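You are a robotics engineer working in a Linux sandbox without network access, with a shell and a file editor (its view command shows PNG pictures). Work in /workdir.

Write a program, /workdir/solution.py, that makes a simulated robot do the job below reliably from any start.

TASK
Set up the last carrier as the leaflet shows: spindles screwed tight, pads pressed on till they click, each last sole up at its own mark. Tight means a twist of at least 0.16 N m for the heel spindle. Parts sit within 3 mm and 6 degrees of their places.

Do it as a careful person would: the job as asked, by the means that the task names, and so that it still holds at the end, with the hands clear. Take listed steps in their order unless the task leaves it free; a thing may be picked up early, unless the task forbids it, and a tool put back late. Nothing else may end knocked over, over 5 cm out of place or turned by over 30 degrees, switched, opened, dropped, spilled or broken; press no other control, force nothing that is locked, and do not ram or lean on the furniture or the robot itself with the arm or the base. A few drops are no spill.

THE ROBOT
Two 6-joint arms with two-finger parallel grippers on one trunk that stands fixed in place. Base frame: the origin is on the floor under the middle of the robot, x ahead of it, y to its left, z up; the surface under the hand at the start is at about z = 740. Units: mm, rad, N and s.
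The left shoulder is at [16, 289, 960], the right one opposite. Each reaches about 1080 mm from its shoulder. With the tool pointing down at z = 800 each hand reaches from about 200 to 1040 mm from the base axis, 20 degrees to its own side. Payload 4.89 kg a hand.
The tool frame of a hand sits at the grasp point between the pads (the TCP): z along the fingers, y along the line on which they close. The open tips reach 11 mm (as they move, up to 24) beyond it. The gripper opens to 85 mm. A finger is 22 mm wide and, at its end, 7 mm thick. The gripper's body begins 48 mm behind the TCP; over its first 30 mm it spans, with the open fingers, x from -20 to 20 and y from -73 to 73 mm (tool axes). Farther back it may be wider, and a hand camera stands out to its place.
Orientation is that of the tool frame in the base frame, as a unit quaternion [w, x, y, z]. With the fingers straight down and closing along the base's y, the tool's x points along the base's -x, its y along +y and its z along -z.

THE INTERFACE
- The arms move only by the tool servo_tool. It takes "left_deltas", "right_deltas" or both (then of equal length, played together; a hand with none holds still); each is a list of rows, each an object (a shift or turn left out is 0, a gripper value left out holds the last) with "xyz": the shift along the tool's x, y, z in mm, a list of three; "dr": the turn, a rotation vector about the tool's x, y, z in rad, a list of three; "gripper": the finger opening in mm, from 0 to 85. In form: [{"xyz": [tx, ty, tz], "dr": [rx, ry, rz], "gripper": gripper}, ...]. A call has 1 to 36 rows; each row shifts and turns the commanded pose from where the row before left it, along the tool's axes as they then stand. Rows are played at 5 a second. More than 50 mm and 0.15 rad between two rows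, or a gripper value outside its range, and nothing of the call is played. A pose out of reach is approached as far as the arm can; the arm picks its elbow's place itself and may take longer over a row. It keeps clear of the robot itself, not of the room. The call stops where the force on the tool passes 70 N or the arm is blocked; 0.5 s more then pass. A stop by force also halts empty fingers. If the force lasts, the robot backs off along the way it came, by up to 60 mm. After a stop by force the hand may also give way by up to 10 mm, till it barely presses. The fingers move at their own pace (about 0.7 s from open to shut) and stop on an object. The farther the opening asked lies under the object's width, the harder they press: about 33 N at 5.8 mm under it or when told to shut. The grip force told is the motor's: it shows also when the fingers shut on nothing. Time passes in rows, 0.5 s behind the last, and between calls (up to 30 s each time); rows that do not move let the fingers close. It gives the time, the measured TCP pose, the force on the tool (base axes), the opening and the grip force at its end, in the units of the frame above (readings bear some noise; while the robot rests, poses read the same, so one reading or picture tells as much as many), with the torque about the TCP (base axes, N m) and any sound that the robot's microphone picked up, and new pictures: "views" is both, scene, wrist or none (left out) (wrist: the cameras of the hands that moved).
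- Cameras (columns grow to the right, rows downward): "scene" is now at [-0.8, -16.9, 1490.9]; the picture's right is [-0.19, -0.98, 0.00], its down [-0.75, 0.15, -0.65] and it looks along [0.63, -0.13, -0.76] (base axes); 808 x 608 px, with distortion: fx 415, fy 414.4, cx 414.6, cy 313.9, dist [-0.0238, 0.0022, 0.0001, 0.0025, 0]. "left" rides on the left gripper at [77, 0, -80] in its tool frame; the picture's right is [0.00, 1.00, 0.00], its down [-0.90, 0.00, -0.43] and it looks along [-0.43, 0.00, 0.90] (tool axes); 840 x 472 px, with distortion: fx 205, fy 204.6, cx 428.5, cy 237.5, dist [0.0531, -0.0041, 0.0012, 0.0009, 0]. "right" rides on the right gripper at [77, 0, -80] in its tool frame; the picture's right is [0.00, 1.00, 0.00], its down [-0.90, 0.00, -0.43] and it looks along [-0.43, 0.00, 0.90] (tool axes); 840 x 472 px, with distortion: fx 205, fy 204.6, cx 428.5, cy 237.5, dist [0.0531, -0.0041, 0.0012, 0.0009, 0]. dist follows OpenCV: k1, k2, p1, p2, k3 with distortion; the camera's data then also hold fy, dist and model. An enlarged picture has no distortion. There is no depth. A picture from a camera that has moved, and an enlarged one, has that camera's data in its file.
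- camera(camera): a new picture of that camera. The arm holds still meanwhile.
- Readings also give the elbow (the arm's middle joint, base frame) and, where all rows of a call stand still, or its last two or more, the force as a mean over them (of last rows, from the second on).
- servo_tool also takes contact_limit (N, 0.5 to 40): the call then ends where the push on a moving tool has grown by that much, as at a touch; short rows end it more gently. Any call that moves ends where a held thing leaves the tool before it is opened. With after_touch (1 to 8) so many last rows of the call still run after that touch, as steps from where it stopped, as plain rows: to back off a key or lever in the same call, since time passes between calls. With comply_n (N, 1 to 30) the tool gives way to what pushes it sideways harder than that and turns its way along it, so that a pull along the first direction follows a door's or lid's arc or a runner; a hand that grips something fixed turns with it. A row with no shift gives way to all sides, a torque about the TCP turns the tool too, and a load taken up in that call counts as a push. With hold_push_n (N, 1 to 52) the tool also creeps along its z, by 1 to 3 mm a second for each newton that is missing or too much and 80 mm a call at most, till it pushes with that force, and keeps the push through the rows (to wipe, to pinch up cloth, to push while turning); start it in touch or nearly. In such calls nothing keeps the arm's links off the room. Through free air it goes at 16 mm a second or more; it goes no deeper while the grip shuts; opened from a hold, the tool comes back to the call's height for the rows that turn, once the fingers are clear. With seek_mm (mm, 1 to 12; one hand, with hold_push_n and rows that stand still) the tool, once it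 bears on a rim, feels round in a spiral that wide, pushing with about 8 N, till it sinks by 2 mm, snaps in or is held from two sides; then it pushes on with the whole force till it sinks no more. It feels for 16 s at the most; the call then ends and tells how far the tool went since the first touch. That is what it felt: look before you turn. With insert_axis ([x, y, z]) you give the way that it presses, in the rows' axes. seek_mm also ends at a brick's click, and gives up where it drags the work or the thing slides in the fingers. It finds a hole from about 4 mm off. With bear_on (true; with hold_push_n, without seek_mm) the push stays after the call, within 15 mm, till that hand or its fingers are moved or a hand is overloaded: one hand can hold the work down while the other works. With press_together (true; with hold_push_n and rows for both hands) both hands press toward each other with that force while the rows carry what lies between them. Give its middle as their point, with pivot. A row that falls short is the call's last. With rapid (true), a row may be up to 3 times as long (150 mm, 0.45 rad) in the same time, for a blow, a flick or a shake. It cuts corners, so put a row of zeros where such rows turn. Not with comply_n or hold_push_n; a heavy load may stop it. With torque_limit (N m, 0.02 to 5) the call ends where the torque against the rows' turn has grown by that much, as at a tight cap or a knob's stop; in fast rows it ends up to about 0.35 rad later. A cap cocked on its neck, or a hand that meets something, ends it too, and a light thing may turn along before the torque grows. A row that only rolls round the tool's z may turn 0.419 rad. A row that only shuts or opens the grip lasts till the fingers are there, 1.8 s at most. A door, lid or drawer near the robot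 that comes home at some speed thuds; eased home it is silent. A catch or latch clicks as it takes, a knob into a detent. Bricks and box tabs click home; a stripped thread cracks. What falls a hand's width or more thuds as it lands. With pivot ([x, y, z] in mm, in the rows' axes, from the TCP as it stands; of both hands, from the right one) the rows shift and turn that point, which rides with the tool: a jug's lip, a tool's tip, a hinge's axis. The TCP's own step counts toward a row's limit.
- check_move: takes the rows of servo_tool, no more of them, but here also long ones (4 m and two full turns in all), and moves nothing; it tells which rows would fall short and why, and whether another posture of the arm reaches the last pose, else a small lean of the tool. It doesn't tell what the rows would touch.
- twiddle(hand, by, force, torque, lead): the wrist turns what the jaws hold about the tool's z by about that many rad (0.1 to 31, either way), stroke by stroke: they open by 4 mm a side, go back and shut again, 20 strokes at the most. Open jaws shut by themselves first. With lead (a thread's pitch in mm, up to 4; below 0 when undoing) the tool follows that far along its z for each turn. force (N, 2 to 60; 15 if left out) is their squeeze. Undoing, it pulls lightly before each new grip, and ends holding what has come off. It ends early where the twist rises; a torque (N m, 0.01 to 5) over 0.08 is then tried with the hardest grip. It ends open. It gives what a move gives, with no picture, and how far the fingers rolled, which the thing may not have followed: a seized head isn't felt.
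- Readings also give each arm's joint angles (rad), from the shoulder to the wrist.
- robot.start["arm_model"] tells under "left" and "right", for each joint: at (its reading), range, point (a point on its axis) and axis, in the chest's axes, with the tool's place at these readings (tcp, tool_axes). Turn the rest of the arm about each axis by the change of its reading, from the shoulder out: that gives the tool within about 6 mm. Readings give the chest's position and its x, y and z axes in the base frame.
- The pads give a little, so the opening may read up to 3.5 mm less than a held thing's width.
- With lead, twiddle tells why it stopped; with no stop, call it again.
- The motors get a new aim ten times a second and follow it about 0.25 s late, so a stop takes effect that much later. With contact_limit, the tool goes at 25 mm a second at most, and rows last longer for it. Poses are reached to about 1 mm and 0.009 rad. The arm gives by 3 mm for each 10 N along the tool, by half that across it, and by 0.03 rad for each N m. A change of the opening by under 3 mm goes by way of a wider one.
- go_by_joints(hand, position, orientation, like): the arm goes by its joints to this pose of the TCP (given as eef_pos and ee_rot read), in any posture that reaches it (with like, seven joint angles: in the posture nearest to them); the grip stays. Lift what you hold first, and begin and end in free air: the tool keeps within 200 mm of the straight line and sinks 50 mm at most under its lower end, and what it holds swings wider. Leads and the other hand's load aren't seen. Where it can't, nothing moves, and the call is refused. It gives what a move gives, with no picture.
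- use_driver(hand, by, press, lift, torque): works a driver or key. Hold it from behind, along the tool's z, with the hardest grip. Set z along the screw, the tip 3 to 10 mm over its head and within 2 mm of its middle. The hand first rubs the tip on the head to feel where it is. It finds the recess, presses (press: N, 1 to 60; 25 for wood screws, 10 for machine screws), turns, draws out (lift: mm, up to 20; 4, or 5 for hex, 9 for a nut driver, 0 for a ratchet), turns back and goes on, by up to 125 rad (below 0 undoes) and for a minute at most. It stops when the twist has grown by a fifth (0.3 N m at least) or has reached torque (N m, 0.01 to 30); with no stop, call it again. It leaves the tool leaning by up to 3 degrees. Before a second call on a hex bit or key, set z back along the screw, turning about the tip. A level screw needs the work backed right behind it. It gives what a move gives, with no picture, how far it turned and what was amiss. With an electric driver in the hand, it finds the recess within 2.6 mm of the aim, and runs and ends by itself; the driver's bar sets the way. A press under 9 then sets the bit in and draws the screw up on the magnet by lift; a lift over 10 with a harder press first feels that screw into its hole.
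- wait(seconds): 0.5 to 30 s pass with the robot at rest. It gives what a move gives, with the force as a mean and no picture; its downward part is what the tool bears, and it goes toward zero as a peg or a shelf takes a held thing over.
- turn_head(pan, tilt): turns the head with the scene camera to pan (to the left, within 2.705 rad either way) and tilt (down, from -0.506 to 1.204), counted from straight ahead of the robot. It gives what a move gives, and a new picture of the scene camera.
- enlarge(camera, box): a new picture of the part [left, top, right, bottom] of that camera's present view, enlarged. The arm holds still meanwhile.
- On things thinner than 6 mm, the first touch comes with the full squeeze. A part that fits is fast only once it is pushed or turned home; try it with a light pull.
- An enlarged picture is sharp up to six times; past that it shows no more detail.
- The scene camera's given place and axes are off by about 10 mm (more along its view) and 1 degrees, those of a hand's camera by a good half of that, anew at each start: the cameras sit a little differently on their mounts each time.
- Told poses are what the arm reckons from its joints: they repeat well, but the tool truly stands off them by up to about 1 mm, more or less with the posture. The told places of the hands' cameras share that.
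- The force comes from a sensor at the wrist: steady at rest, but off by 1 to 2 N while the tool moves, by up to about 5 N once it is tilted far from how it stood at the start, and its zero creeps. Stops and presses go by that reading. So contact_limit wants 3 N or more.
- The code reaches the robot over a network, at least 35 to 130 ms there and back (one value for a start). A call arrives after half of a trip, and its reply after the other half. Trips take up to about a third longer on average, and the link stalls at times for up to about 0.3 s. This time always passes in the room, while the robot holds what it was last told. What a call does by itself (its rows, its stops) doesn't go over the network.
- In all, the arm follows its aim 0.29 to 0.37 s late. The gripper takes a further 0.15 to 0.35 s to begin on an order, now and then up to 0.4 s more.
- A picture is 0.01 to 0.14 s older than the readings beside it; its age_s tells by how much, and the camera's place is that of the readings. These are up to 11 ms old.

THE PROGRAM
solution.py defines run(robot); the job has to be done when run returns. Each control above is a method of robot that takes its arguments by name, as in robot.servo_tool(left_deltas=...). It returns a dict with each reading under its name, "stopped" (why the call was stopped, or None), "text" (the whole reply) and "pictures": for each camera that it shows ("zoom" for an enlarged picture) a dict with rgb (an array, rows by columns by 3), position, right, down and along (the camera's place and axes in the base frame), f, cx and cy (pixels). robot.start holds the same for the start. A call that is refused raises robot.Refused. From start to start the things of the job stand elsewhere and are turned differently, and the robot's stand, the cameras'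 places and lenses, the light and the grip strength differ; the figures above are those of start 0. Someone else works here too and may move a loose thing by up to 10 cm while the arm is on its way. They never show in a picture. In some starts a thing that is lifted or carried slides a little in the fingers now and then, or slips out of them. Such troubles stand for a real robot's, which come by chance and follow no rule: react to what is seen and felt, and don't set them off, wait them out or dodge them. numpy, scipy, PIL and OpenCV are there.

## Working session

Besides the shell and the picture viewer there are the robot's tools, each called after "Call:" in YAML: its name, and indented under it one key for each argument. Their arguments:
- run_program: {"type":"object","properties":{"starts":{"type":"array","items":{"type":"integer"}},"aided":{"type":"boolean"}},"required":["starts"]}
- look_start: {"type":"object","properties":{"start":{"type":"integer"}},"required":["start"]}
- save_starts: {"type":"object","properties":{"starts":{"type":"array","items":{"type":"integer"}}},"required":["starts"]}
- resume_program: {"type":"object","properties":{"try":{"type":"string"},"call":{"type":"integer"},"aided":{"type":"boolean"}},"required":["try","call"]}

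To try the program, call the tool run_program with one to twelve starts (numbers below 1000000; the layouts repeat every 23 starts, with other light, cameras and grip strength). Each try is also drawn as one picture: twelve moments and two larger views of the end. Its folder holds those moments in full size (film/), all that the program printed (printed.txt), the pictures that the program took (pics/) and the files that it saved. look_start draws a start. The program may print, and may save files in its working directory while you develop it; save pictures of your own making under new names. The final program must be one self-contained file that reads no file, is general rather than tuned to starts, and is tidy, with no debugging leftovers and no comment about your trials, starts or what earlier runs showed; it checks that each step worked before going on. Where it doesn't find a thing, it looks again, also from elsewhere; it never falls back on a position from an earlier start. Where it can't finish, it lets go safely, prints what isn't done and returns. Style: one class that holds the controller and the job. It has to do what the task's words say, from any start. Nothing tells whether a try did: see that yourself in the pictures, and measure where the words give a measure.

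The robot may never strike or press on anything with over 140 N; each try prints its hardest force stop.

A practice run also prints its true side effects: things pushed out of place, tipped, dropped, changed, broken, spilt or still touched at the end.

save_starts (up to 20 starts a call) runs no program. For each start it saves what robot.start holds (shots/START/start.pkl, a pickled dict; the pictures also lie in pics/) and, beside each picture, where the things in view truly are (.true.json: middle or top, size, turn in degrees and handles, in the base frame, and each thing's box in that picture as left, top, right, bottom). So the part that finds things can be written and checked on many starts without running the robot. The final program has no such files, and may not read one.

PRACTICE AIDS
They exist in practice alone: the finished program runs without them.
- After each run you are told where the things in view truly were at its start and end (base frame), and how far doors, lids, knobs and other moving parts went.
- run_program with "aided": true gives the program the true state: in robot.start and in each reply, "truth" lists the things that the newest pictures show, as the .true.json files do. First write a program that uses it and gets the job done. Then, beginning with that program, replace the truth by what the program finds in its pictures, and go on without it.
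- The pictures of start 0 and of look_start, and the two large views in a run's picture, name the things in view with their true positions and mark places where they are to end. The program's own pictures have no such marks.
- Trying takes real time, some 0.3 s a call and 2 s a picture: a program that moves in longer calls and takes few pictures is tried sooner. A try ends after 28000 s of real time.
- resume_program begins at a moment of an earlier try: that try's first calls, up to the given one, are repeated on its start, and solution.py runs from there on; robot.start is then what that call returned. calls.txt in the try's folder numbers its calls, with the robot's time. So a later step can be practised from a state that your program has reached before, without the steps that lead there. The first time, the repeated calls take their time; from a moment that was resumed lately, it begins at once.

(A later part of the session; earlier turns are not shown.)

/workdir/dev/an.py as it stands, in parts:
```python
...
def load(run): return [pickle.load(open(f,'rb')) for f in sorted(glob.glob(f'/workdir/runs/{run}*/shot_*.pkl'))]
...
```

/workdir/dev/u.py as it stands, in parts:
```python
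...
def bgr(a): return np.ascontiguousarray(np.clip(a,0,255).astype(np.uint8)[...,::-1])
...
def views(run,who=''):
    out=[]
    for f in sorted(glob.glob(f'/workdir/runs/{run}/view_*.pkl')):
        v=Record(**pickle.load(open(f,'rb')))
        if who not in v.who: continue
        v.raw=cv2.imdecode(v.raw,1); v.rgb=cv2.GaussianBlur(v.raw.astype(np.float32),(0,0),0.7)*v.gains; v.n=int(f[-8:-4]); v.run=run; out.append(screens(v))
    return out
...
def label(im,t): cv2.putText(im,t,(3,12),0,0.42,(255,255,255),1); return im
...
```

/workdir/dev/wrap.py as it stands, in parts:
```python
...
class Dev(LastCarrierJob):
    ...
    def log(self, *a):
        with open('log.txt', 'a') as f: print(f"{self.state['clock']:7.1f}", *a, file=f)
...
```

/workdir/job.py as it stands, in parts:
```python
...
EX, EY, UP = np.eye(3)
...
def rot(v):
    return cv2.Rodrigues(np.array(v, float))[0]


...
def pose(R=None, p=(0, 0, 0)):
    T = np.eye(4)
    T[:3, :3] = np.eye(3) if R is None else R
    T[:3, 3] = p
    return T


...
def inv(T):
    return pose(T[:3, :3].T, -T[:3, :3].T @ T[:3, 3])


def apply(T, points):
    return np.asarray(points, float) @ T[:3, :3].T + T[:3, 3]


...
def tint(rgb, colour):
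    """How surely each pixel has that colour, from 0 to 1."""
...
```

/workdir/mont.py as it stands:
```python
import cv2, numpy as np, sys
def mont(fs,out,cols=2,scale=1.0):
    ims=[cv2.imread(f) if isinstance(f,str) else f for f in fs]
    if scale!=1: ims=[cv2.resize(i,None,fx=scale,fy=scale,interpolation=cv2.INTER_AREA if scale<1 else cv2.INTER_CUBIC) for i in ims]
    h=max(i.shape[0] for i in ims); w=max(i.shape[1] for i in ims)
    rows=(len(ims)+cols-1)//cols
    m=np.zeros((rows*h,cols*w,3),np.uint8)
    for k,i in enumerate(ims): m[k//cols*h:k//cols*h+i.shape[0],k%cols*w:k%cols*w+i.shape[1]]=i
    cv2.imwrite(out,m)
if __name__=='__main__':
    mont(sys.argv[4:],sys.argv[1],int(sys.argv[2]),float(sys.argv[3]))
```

```bash
cd /workdir && cat > dev/t1.py <<'EOF'
import re,sys,glob
for run in sys.argv[1:]:
    cur=None
    for l in open(f'/workdir/runs/{run}/log.txt'):
        v=[list(map(float,m.split())) for m in re.findall(r'\[([-\d. e]+)\]',l)]
        if 'sight measure_last' in l: m=v[0]; qs=[]
        if 'sight check_hold last' in l: qs.append(l.split()[4])
        if 'thread_on/force' in l and cur is None: cur=f"{run[4:]} g{m[0]:.0f} q{'/'.join(qs)} at({v[0][0]:.1f},{v[0][1]:.1f},{v[0][2]:.0f}):"; p0=v[0]; f0=v[1]; n=0
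        if cur is None: continue
        if 'thread_on/feel' in l:
            n+=1
            if n<5: cur+=f" z{v[0][2]:.0f}({v[0][0]-p0[0]:.1f},{v[0][1]-p0[1]:.1f})F({v[1][0]-f0[0]:.0f},{v[1][1]-f0[1]:.0f}){'T' if 'stopped' in l else ''}"
        if 'press/feel' in l: cur+=f" n{n} P z{v[0][2]:.0f}({v[0][0]-p0[0]:.1f},{v[0][1]-p0[1]:.1f})F({v[1][0]-f0[0]:.0f},{v[1][1]-f0[1]:.0f},{v[1][2]-f0[2]:.0f}){'T' if 'stopped' in l else ''}"
        if 'press_on/feel' in l: cur+=f" H{v[0][2]:.0f}"
        if 'fit seen_at last' in l: print(cur,f"yaw {v[2][2]}"); cur=None
        elif 'TROUBLE' in l: print(cur,'FAIL'); cur=None
EOF
python3 dev/t1.py $(cd runs; ls -d 021_*); grep -c SEARCH runs/021_*/log.txt; grep -h INFEAS runs/021_*/log.txt | wc -l;  grep -h BORNE runs/021_*/log.txt | awk '{print $4,$5}' | sort | uniq -c
```

```text
start1 g-25 q0.80/0.81 at(-51.4,-9.9,152): z129(-0.9,-0.8)F(-1,-0)T z108(-1.0,-1.8)F(-3,-0) n2 P z105(-1.1,-1.8)F(-2,-1,6) H153 yaw 0.01
start1 g-25 q0.73/0.84 at(155.8,-8.6,150): z133(-0.6,-0.7)F(-1,0)T z103(-0.8,-1.2)F(-2,-1) n2 P z103(-0.7,-1.1)F(-3,-1,6) H153 yaw 0.0
start1 g-23 q0.68/0.71 at(-157.3,-7.5,150): z141(0.6,-0.3)F(0,0)T z108(1.0,-0.9)F(2,1)T n2 P z104(0.8,-1.0)F(3,1,9) H153 yaw 0.0
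start1 g-24 q0.74/0.69 at(51.2,-7.3,150): z107(0.6,-0.3)F(1,-0) z104(0.8,-0.2)F(0,0) n2 P z104(0.8,-0.1)F(1,-2,6) H153 yaw -0.0
start10 g-24 q0.67/0.70 at(-51.5,-10.6,149): z137(-0.4,-0.5)F(-2,-0)T z104(-1.3,-1.3)F(-3,-1) n2 P z103(-1.1,-1.8)F(-2,-5,5) H152 yaw 0.0
start10 g-25 q0.62/0.66 at(156.6,-8.9,149): z131(-0.9,-0.2)F(-1,0)T z111(-1.4,-0.8)F(-2,-0)T n2 P z102(-0.7,-0.8)F(-2,1,3) H153 yaw 0.01
start10 g-47 q0.67/0.69 at(-155.5,-34.4,149): z129(-0.4,0.4)F(-1,1)T z114(-0.6,1.1)F(-0,0)T n2 P z113(-0.6,0.9)F(-1,1,0)T H152 yaw -0.08
start11 g-24 q0.86 at(-51.8,-10.7,150): z114(-0.9,-0.9)F(-1,0)T n1 P z105(-0.4,-1.0)F(-2,-6,4) H152 yaw 0.0
start11 g-24 q0.90 at(155.8,-9.2,150): z107(0.1,-0.3)F(-1,2) z104(-0.1,-0.2)F(0,1)T n2 P z104(-0.1,0.1)F(1,5,5) H153 yaw 0.0
start11 g-25 q0.89 at(-155.9,-12.4,150): z106(0.0,-0.4)F(0,-0) z104(-0.3,-0.9)F(0,-2) n2 P z103(-0.4,-1.0)F(-0,-5,6) H152 yaw -0.0
start11 g-25 q0.80 at(51.7,-10.4,150): z110(0.3,1.8)F(-0,-2)T n1 P z109(0.3,1.7)F(0,-2,0)T H152 yaw 0.12
start2 g-23 q0.93 at(-50.8,-11.3,148): z139(-1.4,0.6)F(-3,1)T z130(-1.9,0.8)F(-4,1)T z102(-2.2,0.2)F(-3,1) n3 P z102(-2.2,0.4)F(-3,-0,5) H153 yaw -0.01
start2 g-25 q0.74/0.82 at(157.6,-10.6,150): z140(-0.6,1.9)F(-1,3)T z138(-0.9,3.8)F(-1,4)T z137(-1.4,5.1)F(-1,5)T z119(-1.5,5.7)F(-2,1)T n4 P z118(-1.6,6.2)F(-3,0,1)T H174 H154 yaw -0.08
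start2 g-31 q0.87 at(-153.9,-20.0,149): z140(-0.6,0.4)F(-2,-0)T z129(-1.4,0.7)F(-2,-1)T z112(-1.1,0.7)F(-1,1)T n3 P z108(-1.6,0.3)F(-0,-1,-2)T H155 yaw 0.01
start2 g-25 q0.73/0.75 at(52.8,-10.7,151): z107(0.8,1.5)F(-0,-0) z105(0.6,1.6)F(0,-2)T n2 P z104(0.6,1.3)F(-0,-2,0)T H153 yaw 0.0
start4 g-25 q0.75/0.74 at(-52.0,-11.2,149): z106(-0.4,-0.4)F(-4,0) z103(-0.4,-0.4)F(-5,-1) n2 P z102(-0.5,-0.5)F(-3,-1,3) H153 yaw 0.0
start4 g-24 q0.40/0.56/0.58/0.59 at(156.7,-9.3,148): z143(-1.0,0.4)F(-2,0)T z142(0.7,1.6)F(0,3)T z141(0.1,0.2)F(-1,2)T z139(-0.3,1.2)F(-0,3)T FAIL
start4 g-24 q0.40/0.56/0.58/0.59/0.14/0.42 at(156.4,-9.0,147): z135(-0.5,1.1)F(0,1)T z134(-0.3,1.8)F(-0,0)T z133(-0.9,1.3)F(0,1)T z132(-0.6,2.1)F(-1,0)T FAIL
start4 g-25 q0.74/0.79 at(155.4,-8.9,149): z107(0.7,0.0)F(-4,0) z103(0.6,-0.1)F(-4,-0) n2 P z102(0.5,0.5)F(-4,3,4) H153 yaw 0.0
start4 g-24 q0.65/0.66 at(-156.7,-10.2,150): z107(0.8,-0.8)F(-1,0) z104(0.9,-1.8)F(0,-2)T n2 P z103(0.9,-1.8)F(1,-8,7) H153 yaw -0.0
start4 g-25 q0.53/0.63 at(50.9,-9.5,150): z105(1.1,-0.7)F(-0,-0) z103(0.9,-0.5)F(-0,-0) n2 P z103(0.9,-0.5)F(-0,-2,4) H153 yaw -0.01
start5 g-26 q0.65/0.75 at(-51.8,-12.5,148): z105(0.2,-0.9)F(1,-0) z103(0.5,-0.9)F(-1,2) n2 P z103(0.5,-0.8)F(-1,1,6) H152 yaw -0.01
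start5 g-25 q0.49/0.61 at(155.8,-9.6,148): z104(0.4,0.1)F(0,0) z102(0.4,0.0)F(-0,2) n2 P z101(0.5,0.5)F(-1,2,4) H153 yaw -0.0
start5 g-24 q0.32/0.41 at(-155.8,-10.4,151): z126(0.1,1.1)F(0,2)T z125(0.6,1.8)F(-1,2)T z124(0.4,2.7)F(0,3)T z125(0.5,2.9)F(0,1)T FAIL
start5 g-24 q0.32/0.41/0.11/0.46 at(-155.4,-10.6,151): z137(0.1,-0.2)F(1,1)T z137(0.3,0.2)F(0,0)T z136(0.4,0.0)F(1,0)T z136(0.6,0.4)F(0,0)T FAIL
start5 g-33 q0.61/0.70 at(-154.7,-20.9,150): z130(-1.1,0.3)F(-2,2)T z105(-1.6,0.6)F(-3,2) n2 P z102(-1.3,0.6)F(-2,-1,-0) H152 yaw -0.01
start5 g-25 q0.41/0.59/0.65/0.60 at(52.2,-10.2,150): z116(0.8,2.2)F(0,-1)T n1 P z115(0.6,2.9)F(1,-3,-0)T H169 H153 yaw 0.08
start6 g-26 q0.35/0.50 at(-51.5,-12.3,151): z125(0.2,-0.5)F(-2,1)T z123(-0.4,0.2)F(-0,-0)T n2 P z122(-0.1,-0.2)F(0,-2,0)T H168 H153 yaw 0.03
start6 g-25 q0.63/0.73 at(155.4,-10.4,149): z105(0.8,-0.1)F(-0,1) z103(0.2,0.4)F(-0,1) n2 P z102(0.4,0.7)F(0,4,4) H153 yaw 0.01
start6 g-25 q0.68/0.72 at(-155.6,-11.0,150): z106(0.3,-1.0)F(1,0) z103(0.4,-0.9)F(-0,-0) n2 P z103(0.4,-0.8)F(1,-1,8) H153 yaw -0.0
start6 g-24 q0.55/0.58 at(53.1,-8.2,150): z106(-0.6,-1.4)F(0,-0) z103(-0.4,-1.6)F(1,1) n2 P z103(-0.4,-1.2)F(-0,2,6) H153 yaw -0.0
start8 g-24 q0.88 at(-52.0,-9.4,151): z121(-0.0,-1.3)F(-1,-1)T n1 P z104(0.3,-1.3)F(-2,0,4) H152 yaw 0.0
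start8 g-22 q0.81 at(158.7,-7.1,151): z109(-1.6,1.2)F(0,-0) z105(-1.4,0.8)F(0,-1) n2 P z105(-1.6,0.8)F(1,-6,6) H153 yaw -0.0
start8 g-31 q0.66/0.67 at(-157.0,-17.6,150): z138(1.4,-0.3)F(1,-0)T z105(1.5,-0.8)F(-0,-2)T n2 P z103(1.3,-1.6)F(1,-1,9) H154 yaw 0.0
start8 g-25 q0.66/0.71 at(52.3,-9.2,150): z104(0.5,-0.9)F(1,0)T n1 P z102(0.4,-0.3)F(1,3,0) H153 yaw 0.0
start9 g-25 q0.89 at(-52.8,-12.0,151): z107(-0.4,-0.7)F(-0,-0) z104(-0.5,-1.3)F(-0,-3) n2 P z104(-0.3,-1.4)F(-1,-6,9) H152 yaw 0.0
start9 g-24 q0.80 at(156.2,-8.7,149): z105(-1.1,0.1)F(0,-0) z103(-0.8,-0.2)F(-0,-2) n2 P z103(-0.6,-0.6)F(-0,-3,7) H152 yaw 0.0
start9 g-24 q0.82 at(-156.4,-11.0,149): z108(0.3,0.2)F(-1,0) z105(0.3,-0.4)F(-1,-1) n2 P z103(0.4,-1.6)F(0,-1,1)T H152 yaw 0.0
start9 g-25 q0.68/0.71 at(51.7,-9.6,150): z106(-0.2,-0.9)F(0,0) z104(-0.2,-1.2)F(2,1) n2 P z103(0.0,-0.9)F(2,2,6) H152 yaw -0.0
runs/021_start1/log.txt:1
runs/021_start10/log.txt:11
runs/021_start11/log.txt:10
runs/021_start2/log.txt:0
runs/021_start3/log.txt:2
runs/021_start4/log.txt:8
runs/021_start5/log.txt:2
runs/021_start6/log.txt:0
runs/021_start8/log.txt:0
runs/021_start9/log.txt:0
0
     22 last False
      1 last True
      9 post False
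      7 post True
```

```bash
cd /workdir/dev && cat > f5.py <<'EOF'
from u import *
def canon(v,f=330,size=(420,420),c=(210,330)):
    s=f/v.f; M=np.array([[s,0,c[0]-s*v.centre[0]],[0,s,c[1]-s*v.centre[1]]]); return cv2.warpAffine(v.rgb,M,size)
out=[]
for run,ns in (('021_start4',[659]),('021_start5',[632,954]),('021_start6',None),('021_start2',None),('021_start11',None)):
    V=views(run); L=[i for i,v in enumerate(V) if v.who=='set_last/line_up' and V[i-1].who=='pass_last/measure_last']
    if ns: L=[i for i in L if V[i].n in ns]
    else: L={'021_start6':L[:2],'021_start2':L[:2],'021_start11':L[-1:]}[run]
    for i in L:
        a,b=V[i-2],V[i]; assert a.camera==b.camera
        A,B=canon(a),canon(b); col='blue' if tint(B[200:260,180:240],'blue').mean()>0.3 else 'yellow'
        im=np.dstack([tint(A,col),tint(B,col),tint(B,col)])*160+B.mean(2,keepdims=True)*0.4
        out.append(label(bgr(im),f'{run} {b.n}'))
while len(out)%4: out.append(out[0]*0)
cv2.imwrite('/tmp/a.png',np.vstack([np.hstack(out[i:i+4]) for i in range(0,len(out),4)]))
EOF
python3 f5.py
```

```text
(no output)
```

View /tmp/a.png

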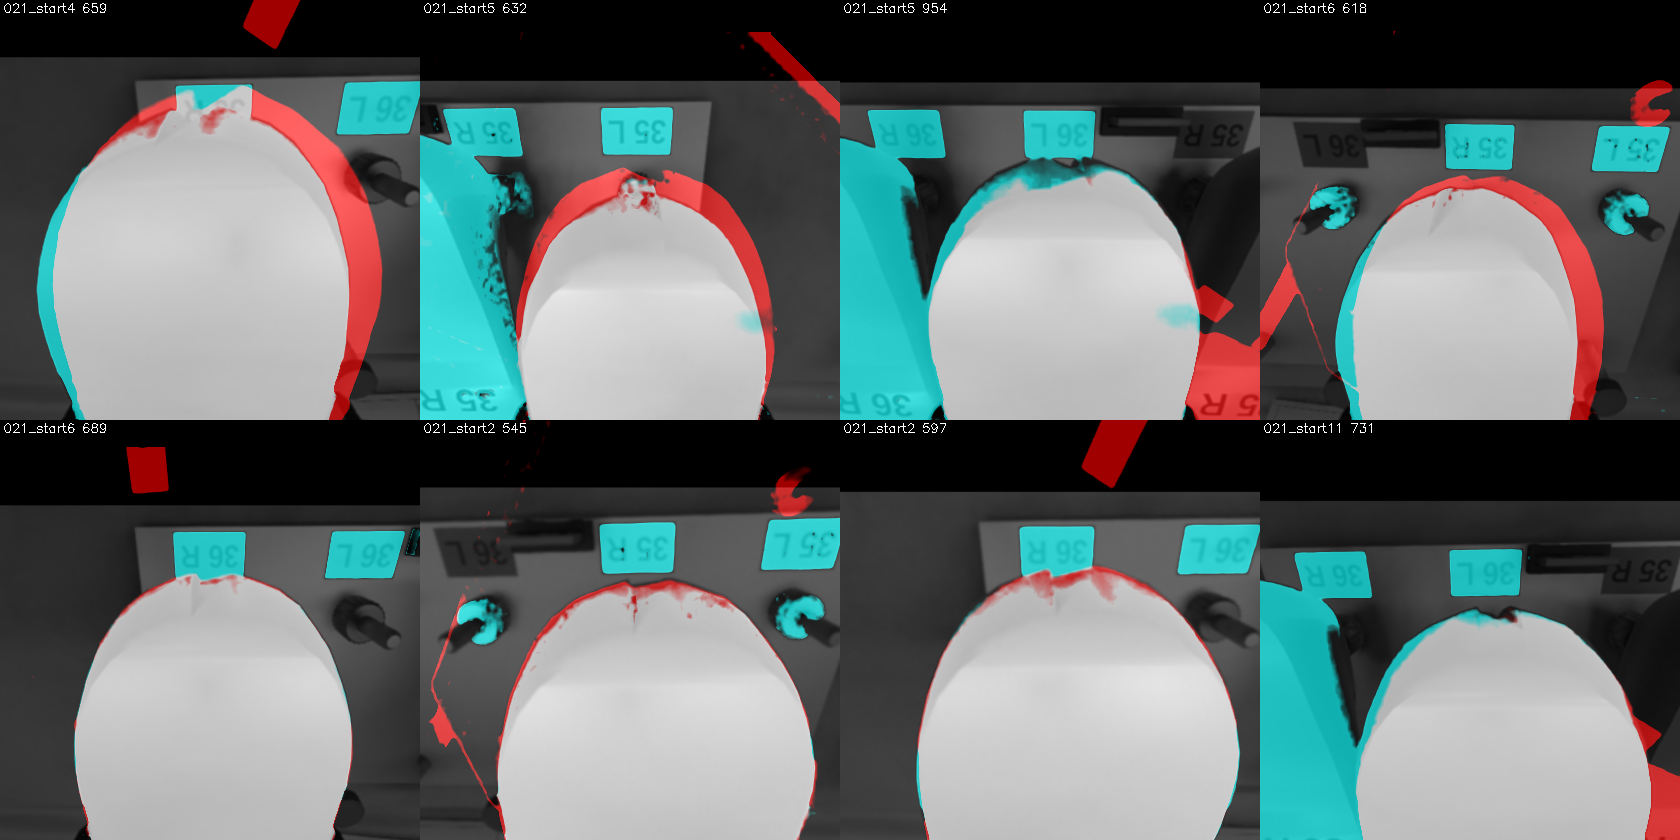

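```bash
cd /workdir/dev && cat > t2.py <<'EOF'
from u import *
run=sys.argv[1]; name=sys.argv[2]; prev=None
for f in sorted(glob.glob(f'/workdir/runs/{run}/view_*.pkl')):
    v=Record(**pickle.load(open(f,'rb'))); n=int(f[-8:-4])
    if n<int(sys.argv[3]): continue
    pl=[t for t in v.truth if t['name']=='carrier plate']
    if pl: P=pose(rot(np.radians(pl[0]['yaw'])*UP),pl[0]['centre'][:2]+[761])
    s=[(apply(inv(P),t['centre']).round(1).tolist(),round(t['yaw']-pl[0]['yaw']) if pl else 0,t['tilt']) for t in v.truth if name in t['name']]
    if s and s!=prev: print(n,v.who,s); prev=s
EOF
python3 t2.py 021_start5 'right-foot blue' 540; python3 t2.py 021_start6 'lot tag' 500;  python3 t2.py 021_start4 'lot tag' 500; cd ..; ./lg 021_start6 515 585 '!travel/move|INFEAS' | cut -c1-230 | head -60
```

```text
542 inspect/view_of [([280.0, 4.2, 18.0], 98, 102)]
557 pass_last/measure_last [([328.8, -41.7, 215.0], 28, 177)]
565 pass_last/measure_last [([328.1, -42.4, 213.0], 28, 177)]
571 set_last/line_up [([157.7, 16.3, 163.0], 90, 179)]
586 confirm/view_of [([157.0, 18.4, 79.0], 90, 180)]
603 inspect/view_of [([157.0, 18.4, 79.0], 90, 179)]
715 follow_plate/view_from_above [([157.7, 19.1, 79.0], 89, 179)]
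809 follow_plate/view_from_above [([158.4, 18.4, 79.0], 89, 178)]
894 confirm/view_of [([159.1, 19.1, 79.0], 89, 178)]
925 inspect/view_of [([159.8, 18.4, 79.0], 89, 178)]
972 confirm/view_of [([159.8, 18.4, 79.0], 88, 178)]
507 set_pad/line_up [([-0.0, -182.4, 13.0], 0, 0)]
525 set_tag/line_up [([-20.5, -95.5, 64.0], 0, 1)]
531 set_tag/line_up [([-20.5, -95.5, 78.0], 0, 0)]
542 confirm/view_of [([-1.4, -99.0, 32.0], 1, 20)]
765 confirm/view_of [([-1.4, -99.0, 32.0], 1, 19)]
506 confirm/view_of [([0.0, -181.0, 13.0], 0, 0)]
539 set_tag/line_up [([-21.9, -92.6, 79.0], 0, 0)]
550 confirm/view_of [([1.4, -97.6, 27.0], 0, 0)]
517 look right approach/view_of
 fit settle tag 0.91 [0.67 -182.92 2] moved [-0.05 -0.4 0] [0 0 0]
518 approach/move r 5 [0.3 -182.6 84.2] F [-0.7 -0.6 0.4] w 22.0 0.0
519 pick/feel r 10 {7} [0.1 -182.6 36.1] F [-0.5 -0.5 0] w 22.0 0.0
520 pick/move r 3 [0.6 -183.8 35.9] F [-0.4 -0.6 0.4] w 22.0 0.0
521 take/fingers r 2 [0.6 -182.6 35.9] F [-0.4 1.3 0.3] w 4.0 21.0
522 rise/move r 7 [0.6 -183.4 73.1] F [-0.1 -0.7 -0.6] w 4.0 20.8
525 look right set_tag/line_up
526 line_up/move r 3 [0.1 -95.2 102.4] F [-0.6 -0.3 -0.3] w 4.0 20.3
527 line_up/feel r 7 {6} [-0.5 -95.4 77.3] F [-0.1 -0.2 1.6] w 4.0 20.7 TOUCH7 
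528 rise/move r 3 [-0.5 -95.4 106.9] F [-0.3 -0.5 -0.1] w 4.0 20.8
531 look right set_tag/line_up
532 line_up/move r 3 [0.0 -94.9 116.4] F [-0.5 -0.5 0.1] w 4.0 20.9
533 line_up/feel r 7 {6} [-0.5 -95.4 83.9] F [-0.1 -1.1 0.4] w 4.0 20.3
534 set_tag/feel r 6 {4} [0.5 -94.9 77.3] F [-0.8 -0.1 0.9] w 4.0 20.3 TOUCH6 
535 insert/move r 6 [-0.7 -100.3 81.7] F [-0.5 -0.3 0] w 4.0 20.0
536 insert/feel r 10 {6} [0.3 -99.6 77.3] F [-1.1 -0.4 1.7] w 4.0 20.4 TOUCH6 
537 insert/seek r 3 {'hold_push_n': 10, 'seek_mm': 6} [-2.4 -92.5 71.0] F [-0.6 -1.2 7.8] w 4.8 20.6 the right tool went since the first touch: [6.7, -3.2, -6.2]
538 let_go/fingers r 2 [-2.0 -94.4 71.3] F [-0.4 -1.9 -0.1] w 22.0 0.0
539 rise/move r 5 [0.3 -92.8 131.6] F [-0.2 -0.4 -0.2] w 22.0 0.1
542 look right confirm/view_of
 fit seen_at tag 0.45 [0.51 -98.64 16] moved [0.51 1.06 0] [0 0 0]
TROUBLE Traceback (most recent call last):
543 free_hands/fingers r 2 [-0.8 -98.8 146.1] F [-0.5 -0.7 -0.3] w 38.0 0.1
544 take_stock/free_hands r 16 {15} [-0.3 -99.6 226.3] F [-0.2 -0.6 0.1] w 38.0 0.0
547 look right follow_plate/view_from_above
 fit follow_plate plate 0.96 [0.42 -0.4 0] moved [0.42 -0.4 0] [0 0 0]
550 look right take_stock/view_from_above
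 fit seen_at tag 0.89 [-0.12 -99.31 16] moved [-0.12 0.39 0] [0 0 0]
553 rise/move r 3 [-1.7 -92.5 136.1] F [-0.8 -0.8 -0.5] w 60.4 0.1
556 look right confirm/view_of
 fit seen_at tag 0.28 [0.36 -99.82 16] moved [0.36 -0.12 0] [0 0 0]
TROUBLE Traceback (most recent call last):
557 free_hands/fingers r 2 [-0.6 -99.4 146.5] F [-0.9 -0.9 -0.6] w 76.4 0.0
558 take_stock/free_hands r 16 {15} [-0.4 -100.0 226.0] F [-0.1 -0.9 -0.4] w 76.4 0.1
561 look right follow_plate/view_from_above
 fit follow_plate plate 0.97 [0.37 -0.75 0] moved [0.37 -0.75 0] [0 0 0]
564 look right take_stock/view_from_above
 fit seen_at tag 0.90 [-0.15 -99.49 16] moved [-0.15 0.22 0] [0 0 0]
567 rise/move r 3 [-1.5 -92.7 136.5] F [-0.1 -0.4 -0.1] w 60.4 0.1
570 look right confirm/view_of
 fit seen_at tag 0.41 [0.38 -98.45 16] moved [0.38 1.25 0] [0 0 0]
TROUBLE Traceback (most recent call last):
571 free_hands/fingers r 2 [-0.1 -99.5 145.9] F [-0.3 -0.4 0.1] w 76.4 0.1
572 take_stock/free_hands r 16 {15} [-0.1 -99.2 226.1] F [-0.6 -1 -0.4] w 76.4 0.1
575 look right follow_plate/view_from_above
 fit follow_plate plate 0.97 [0.39 -0.43 0] moved [0.39 -0.43 0] [0 0 0]
578 look right take_stock/view_from_above
 fit seen_at tag 0.64 [0.95 -99.52 16] moved [0.95 0.18 0] [0 0 0]
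581 rise/move r 3 [-2.1 -92.8 135.6] F [-0.2 -0.7 -0.6] w 60.4 0.1
584 look right confirm/view_of
 fit seen_at tag 0.62 [0.42 -98.15 16] moved [0.42 1.55 0] [0 0 0]
SAVED 13 at call 584
```

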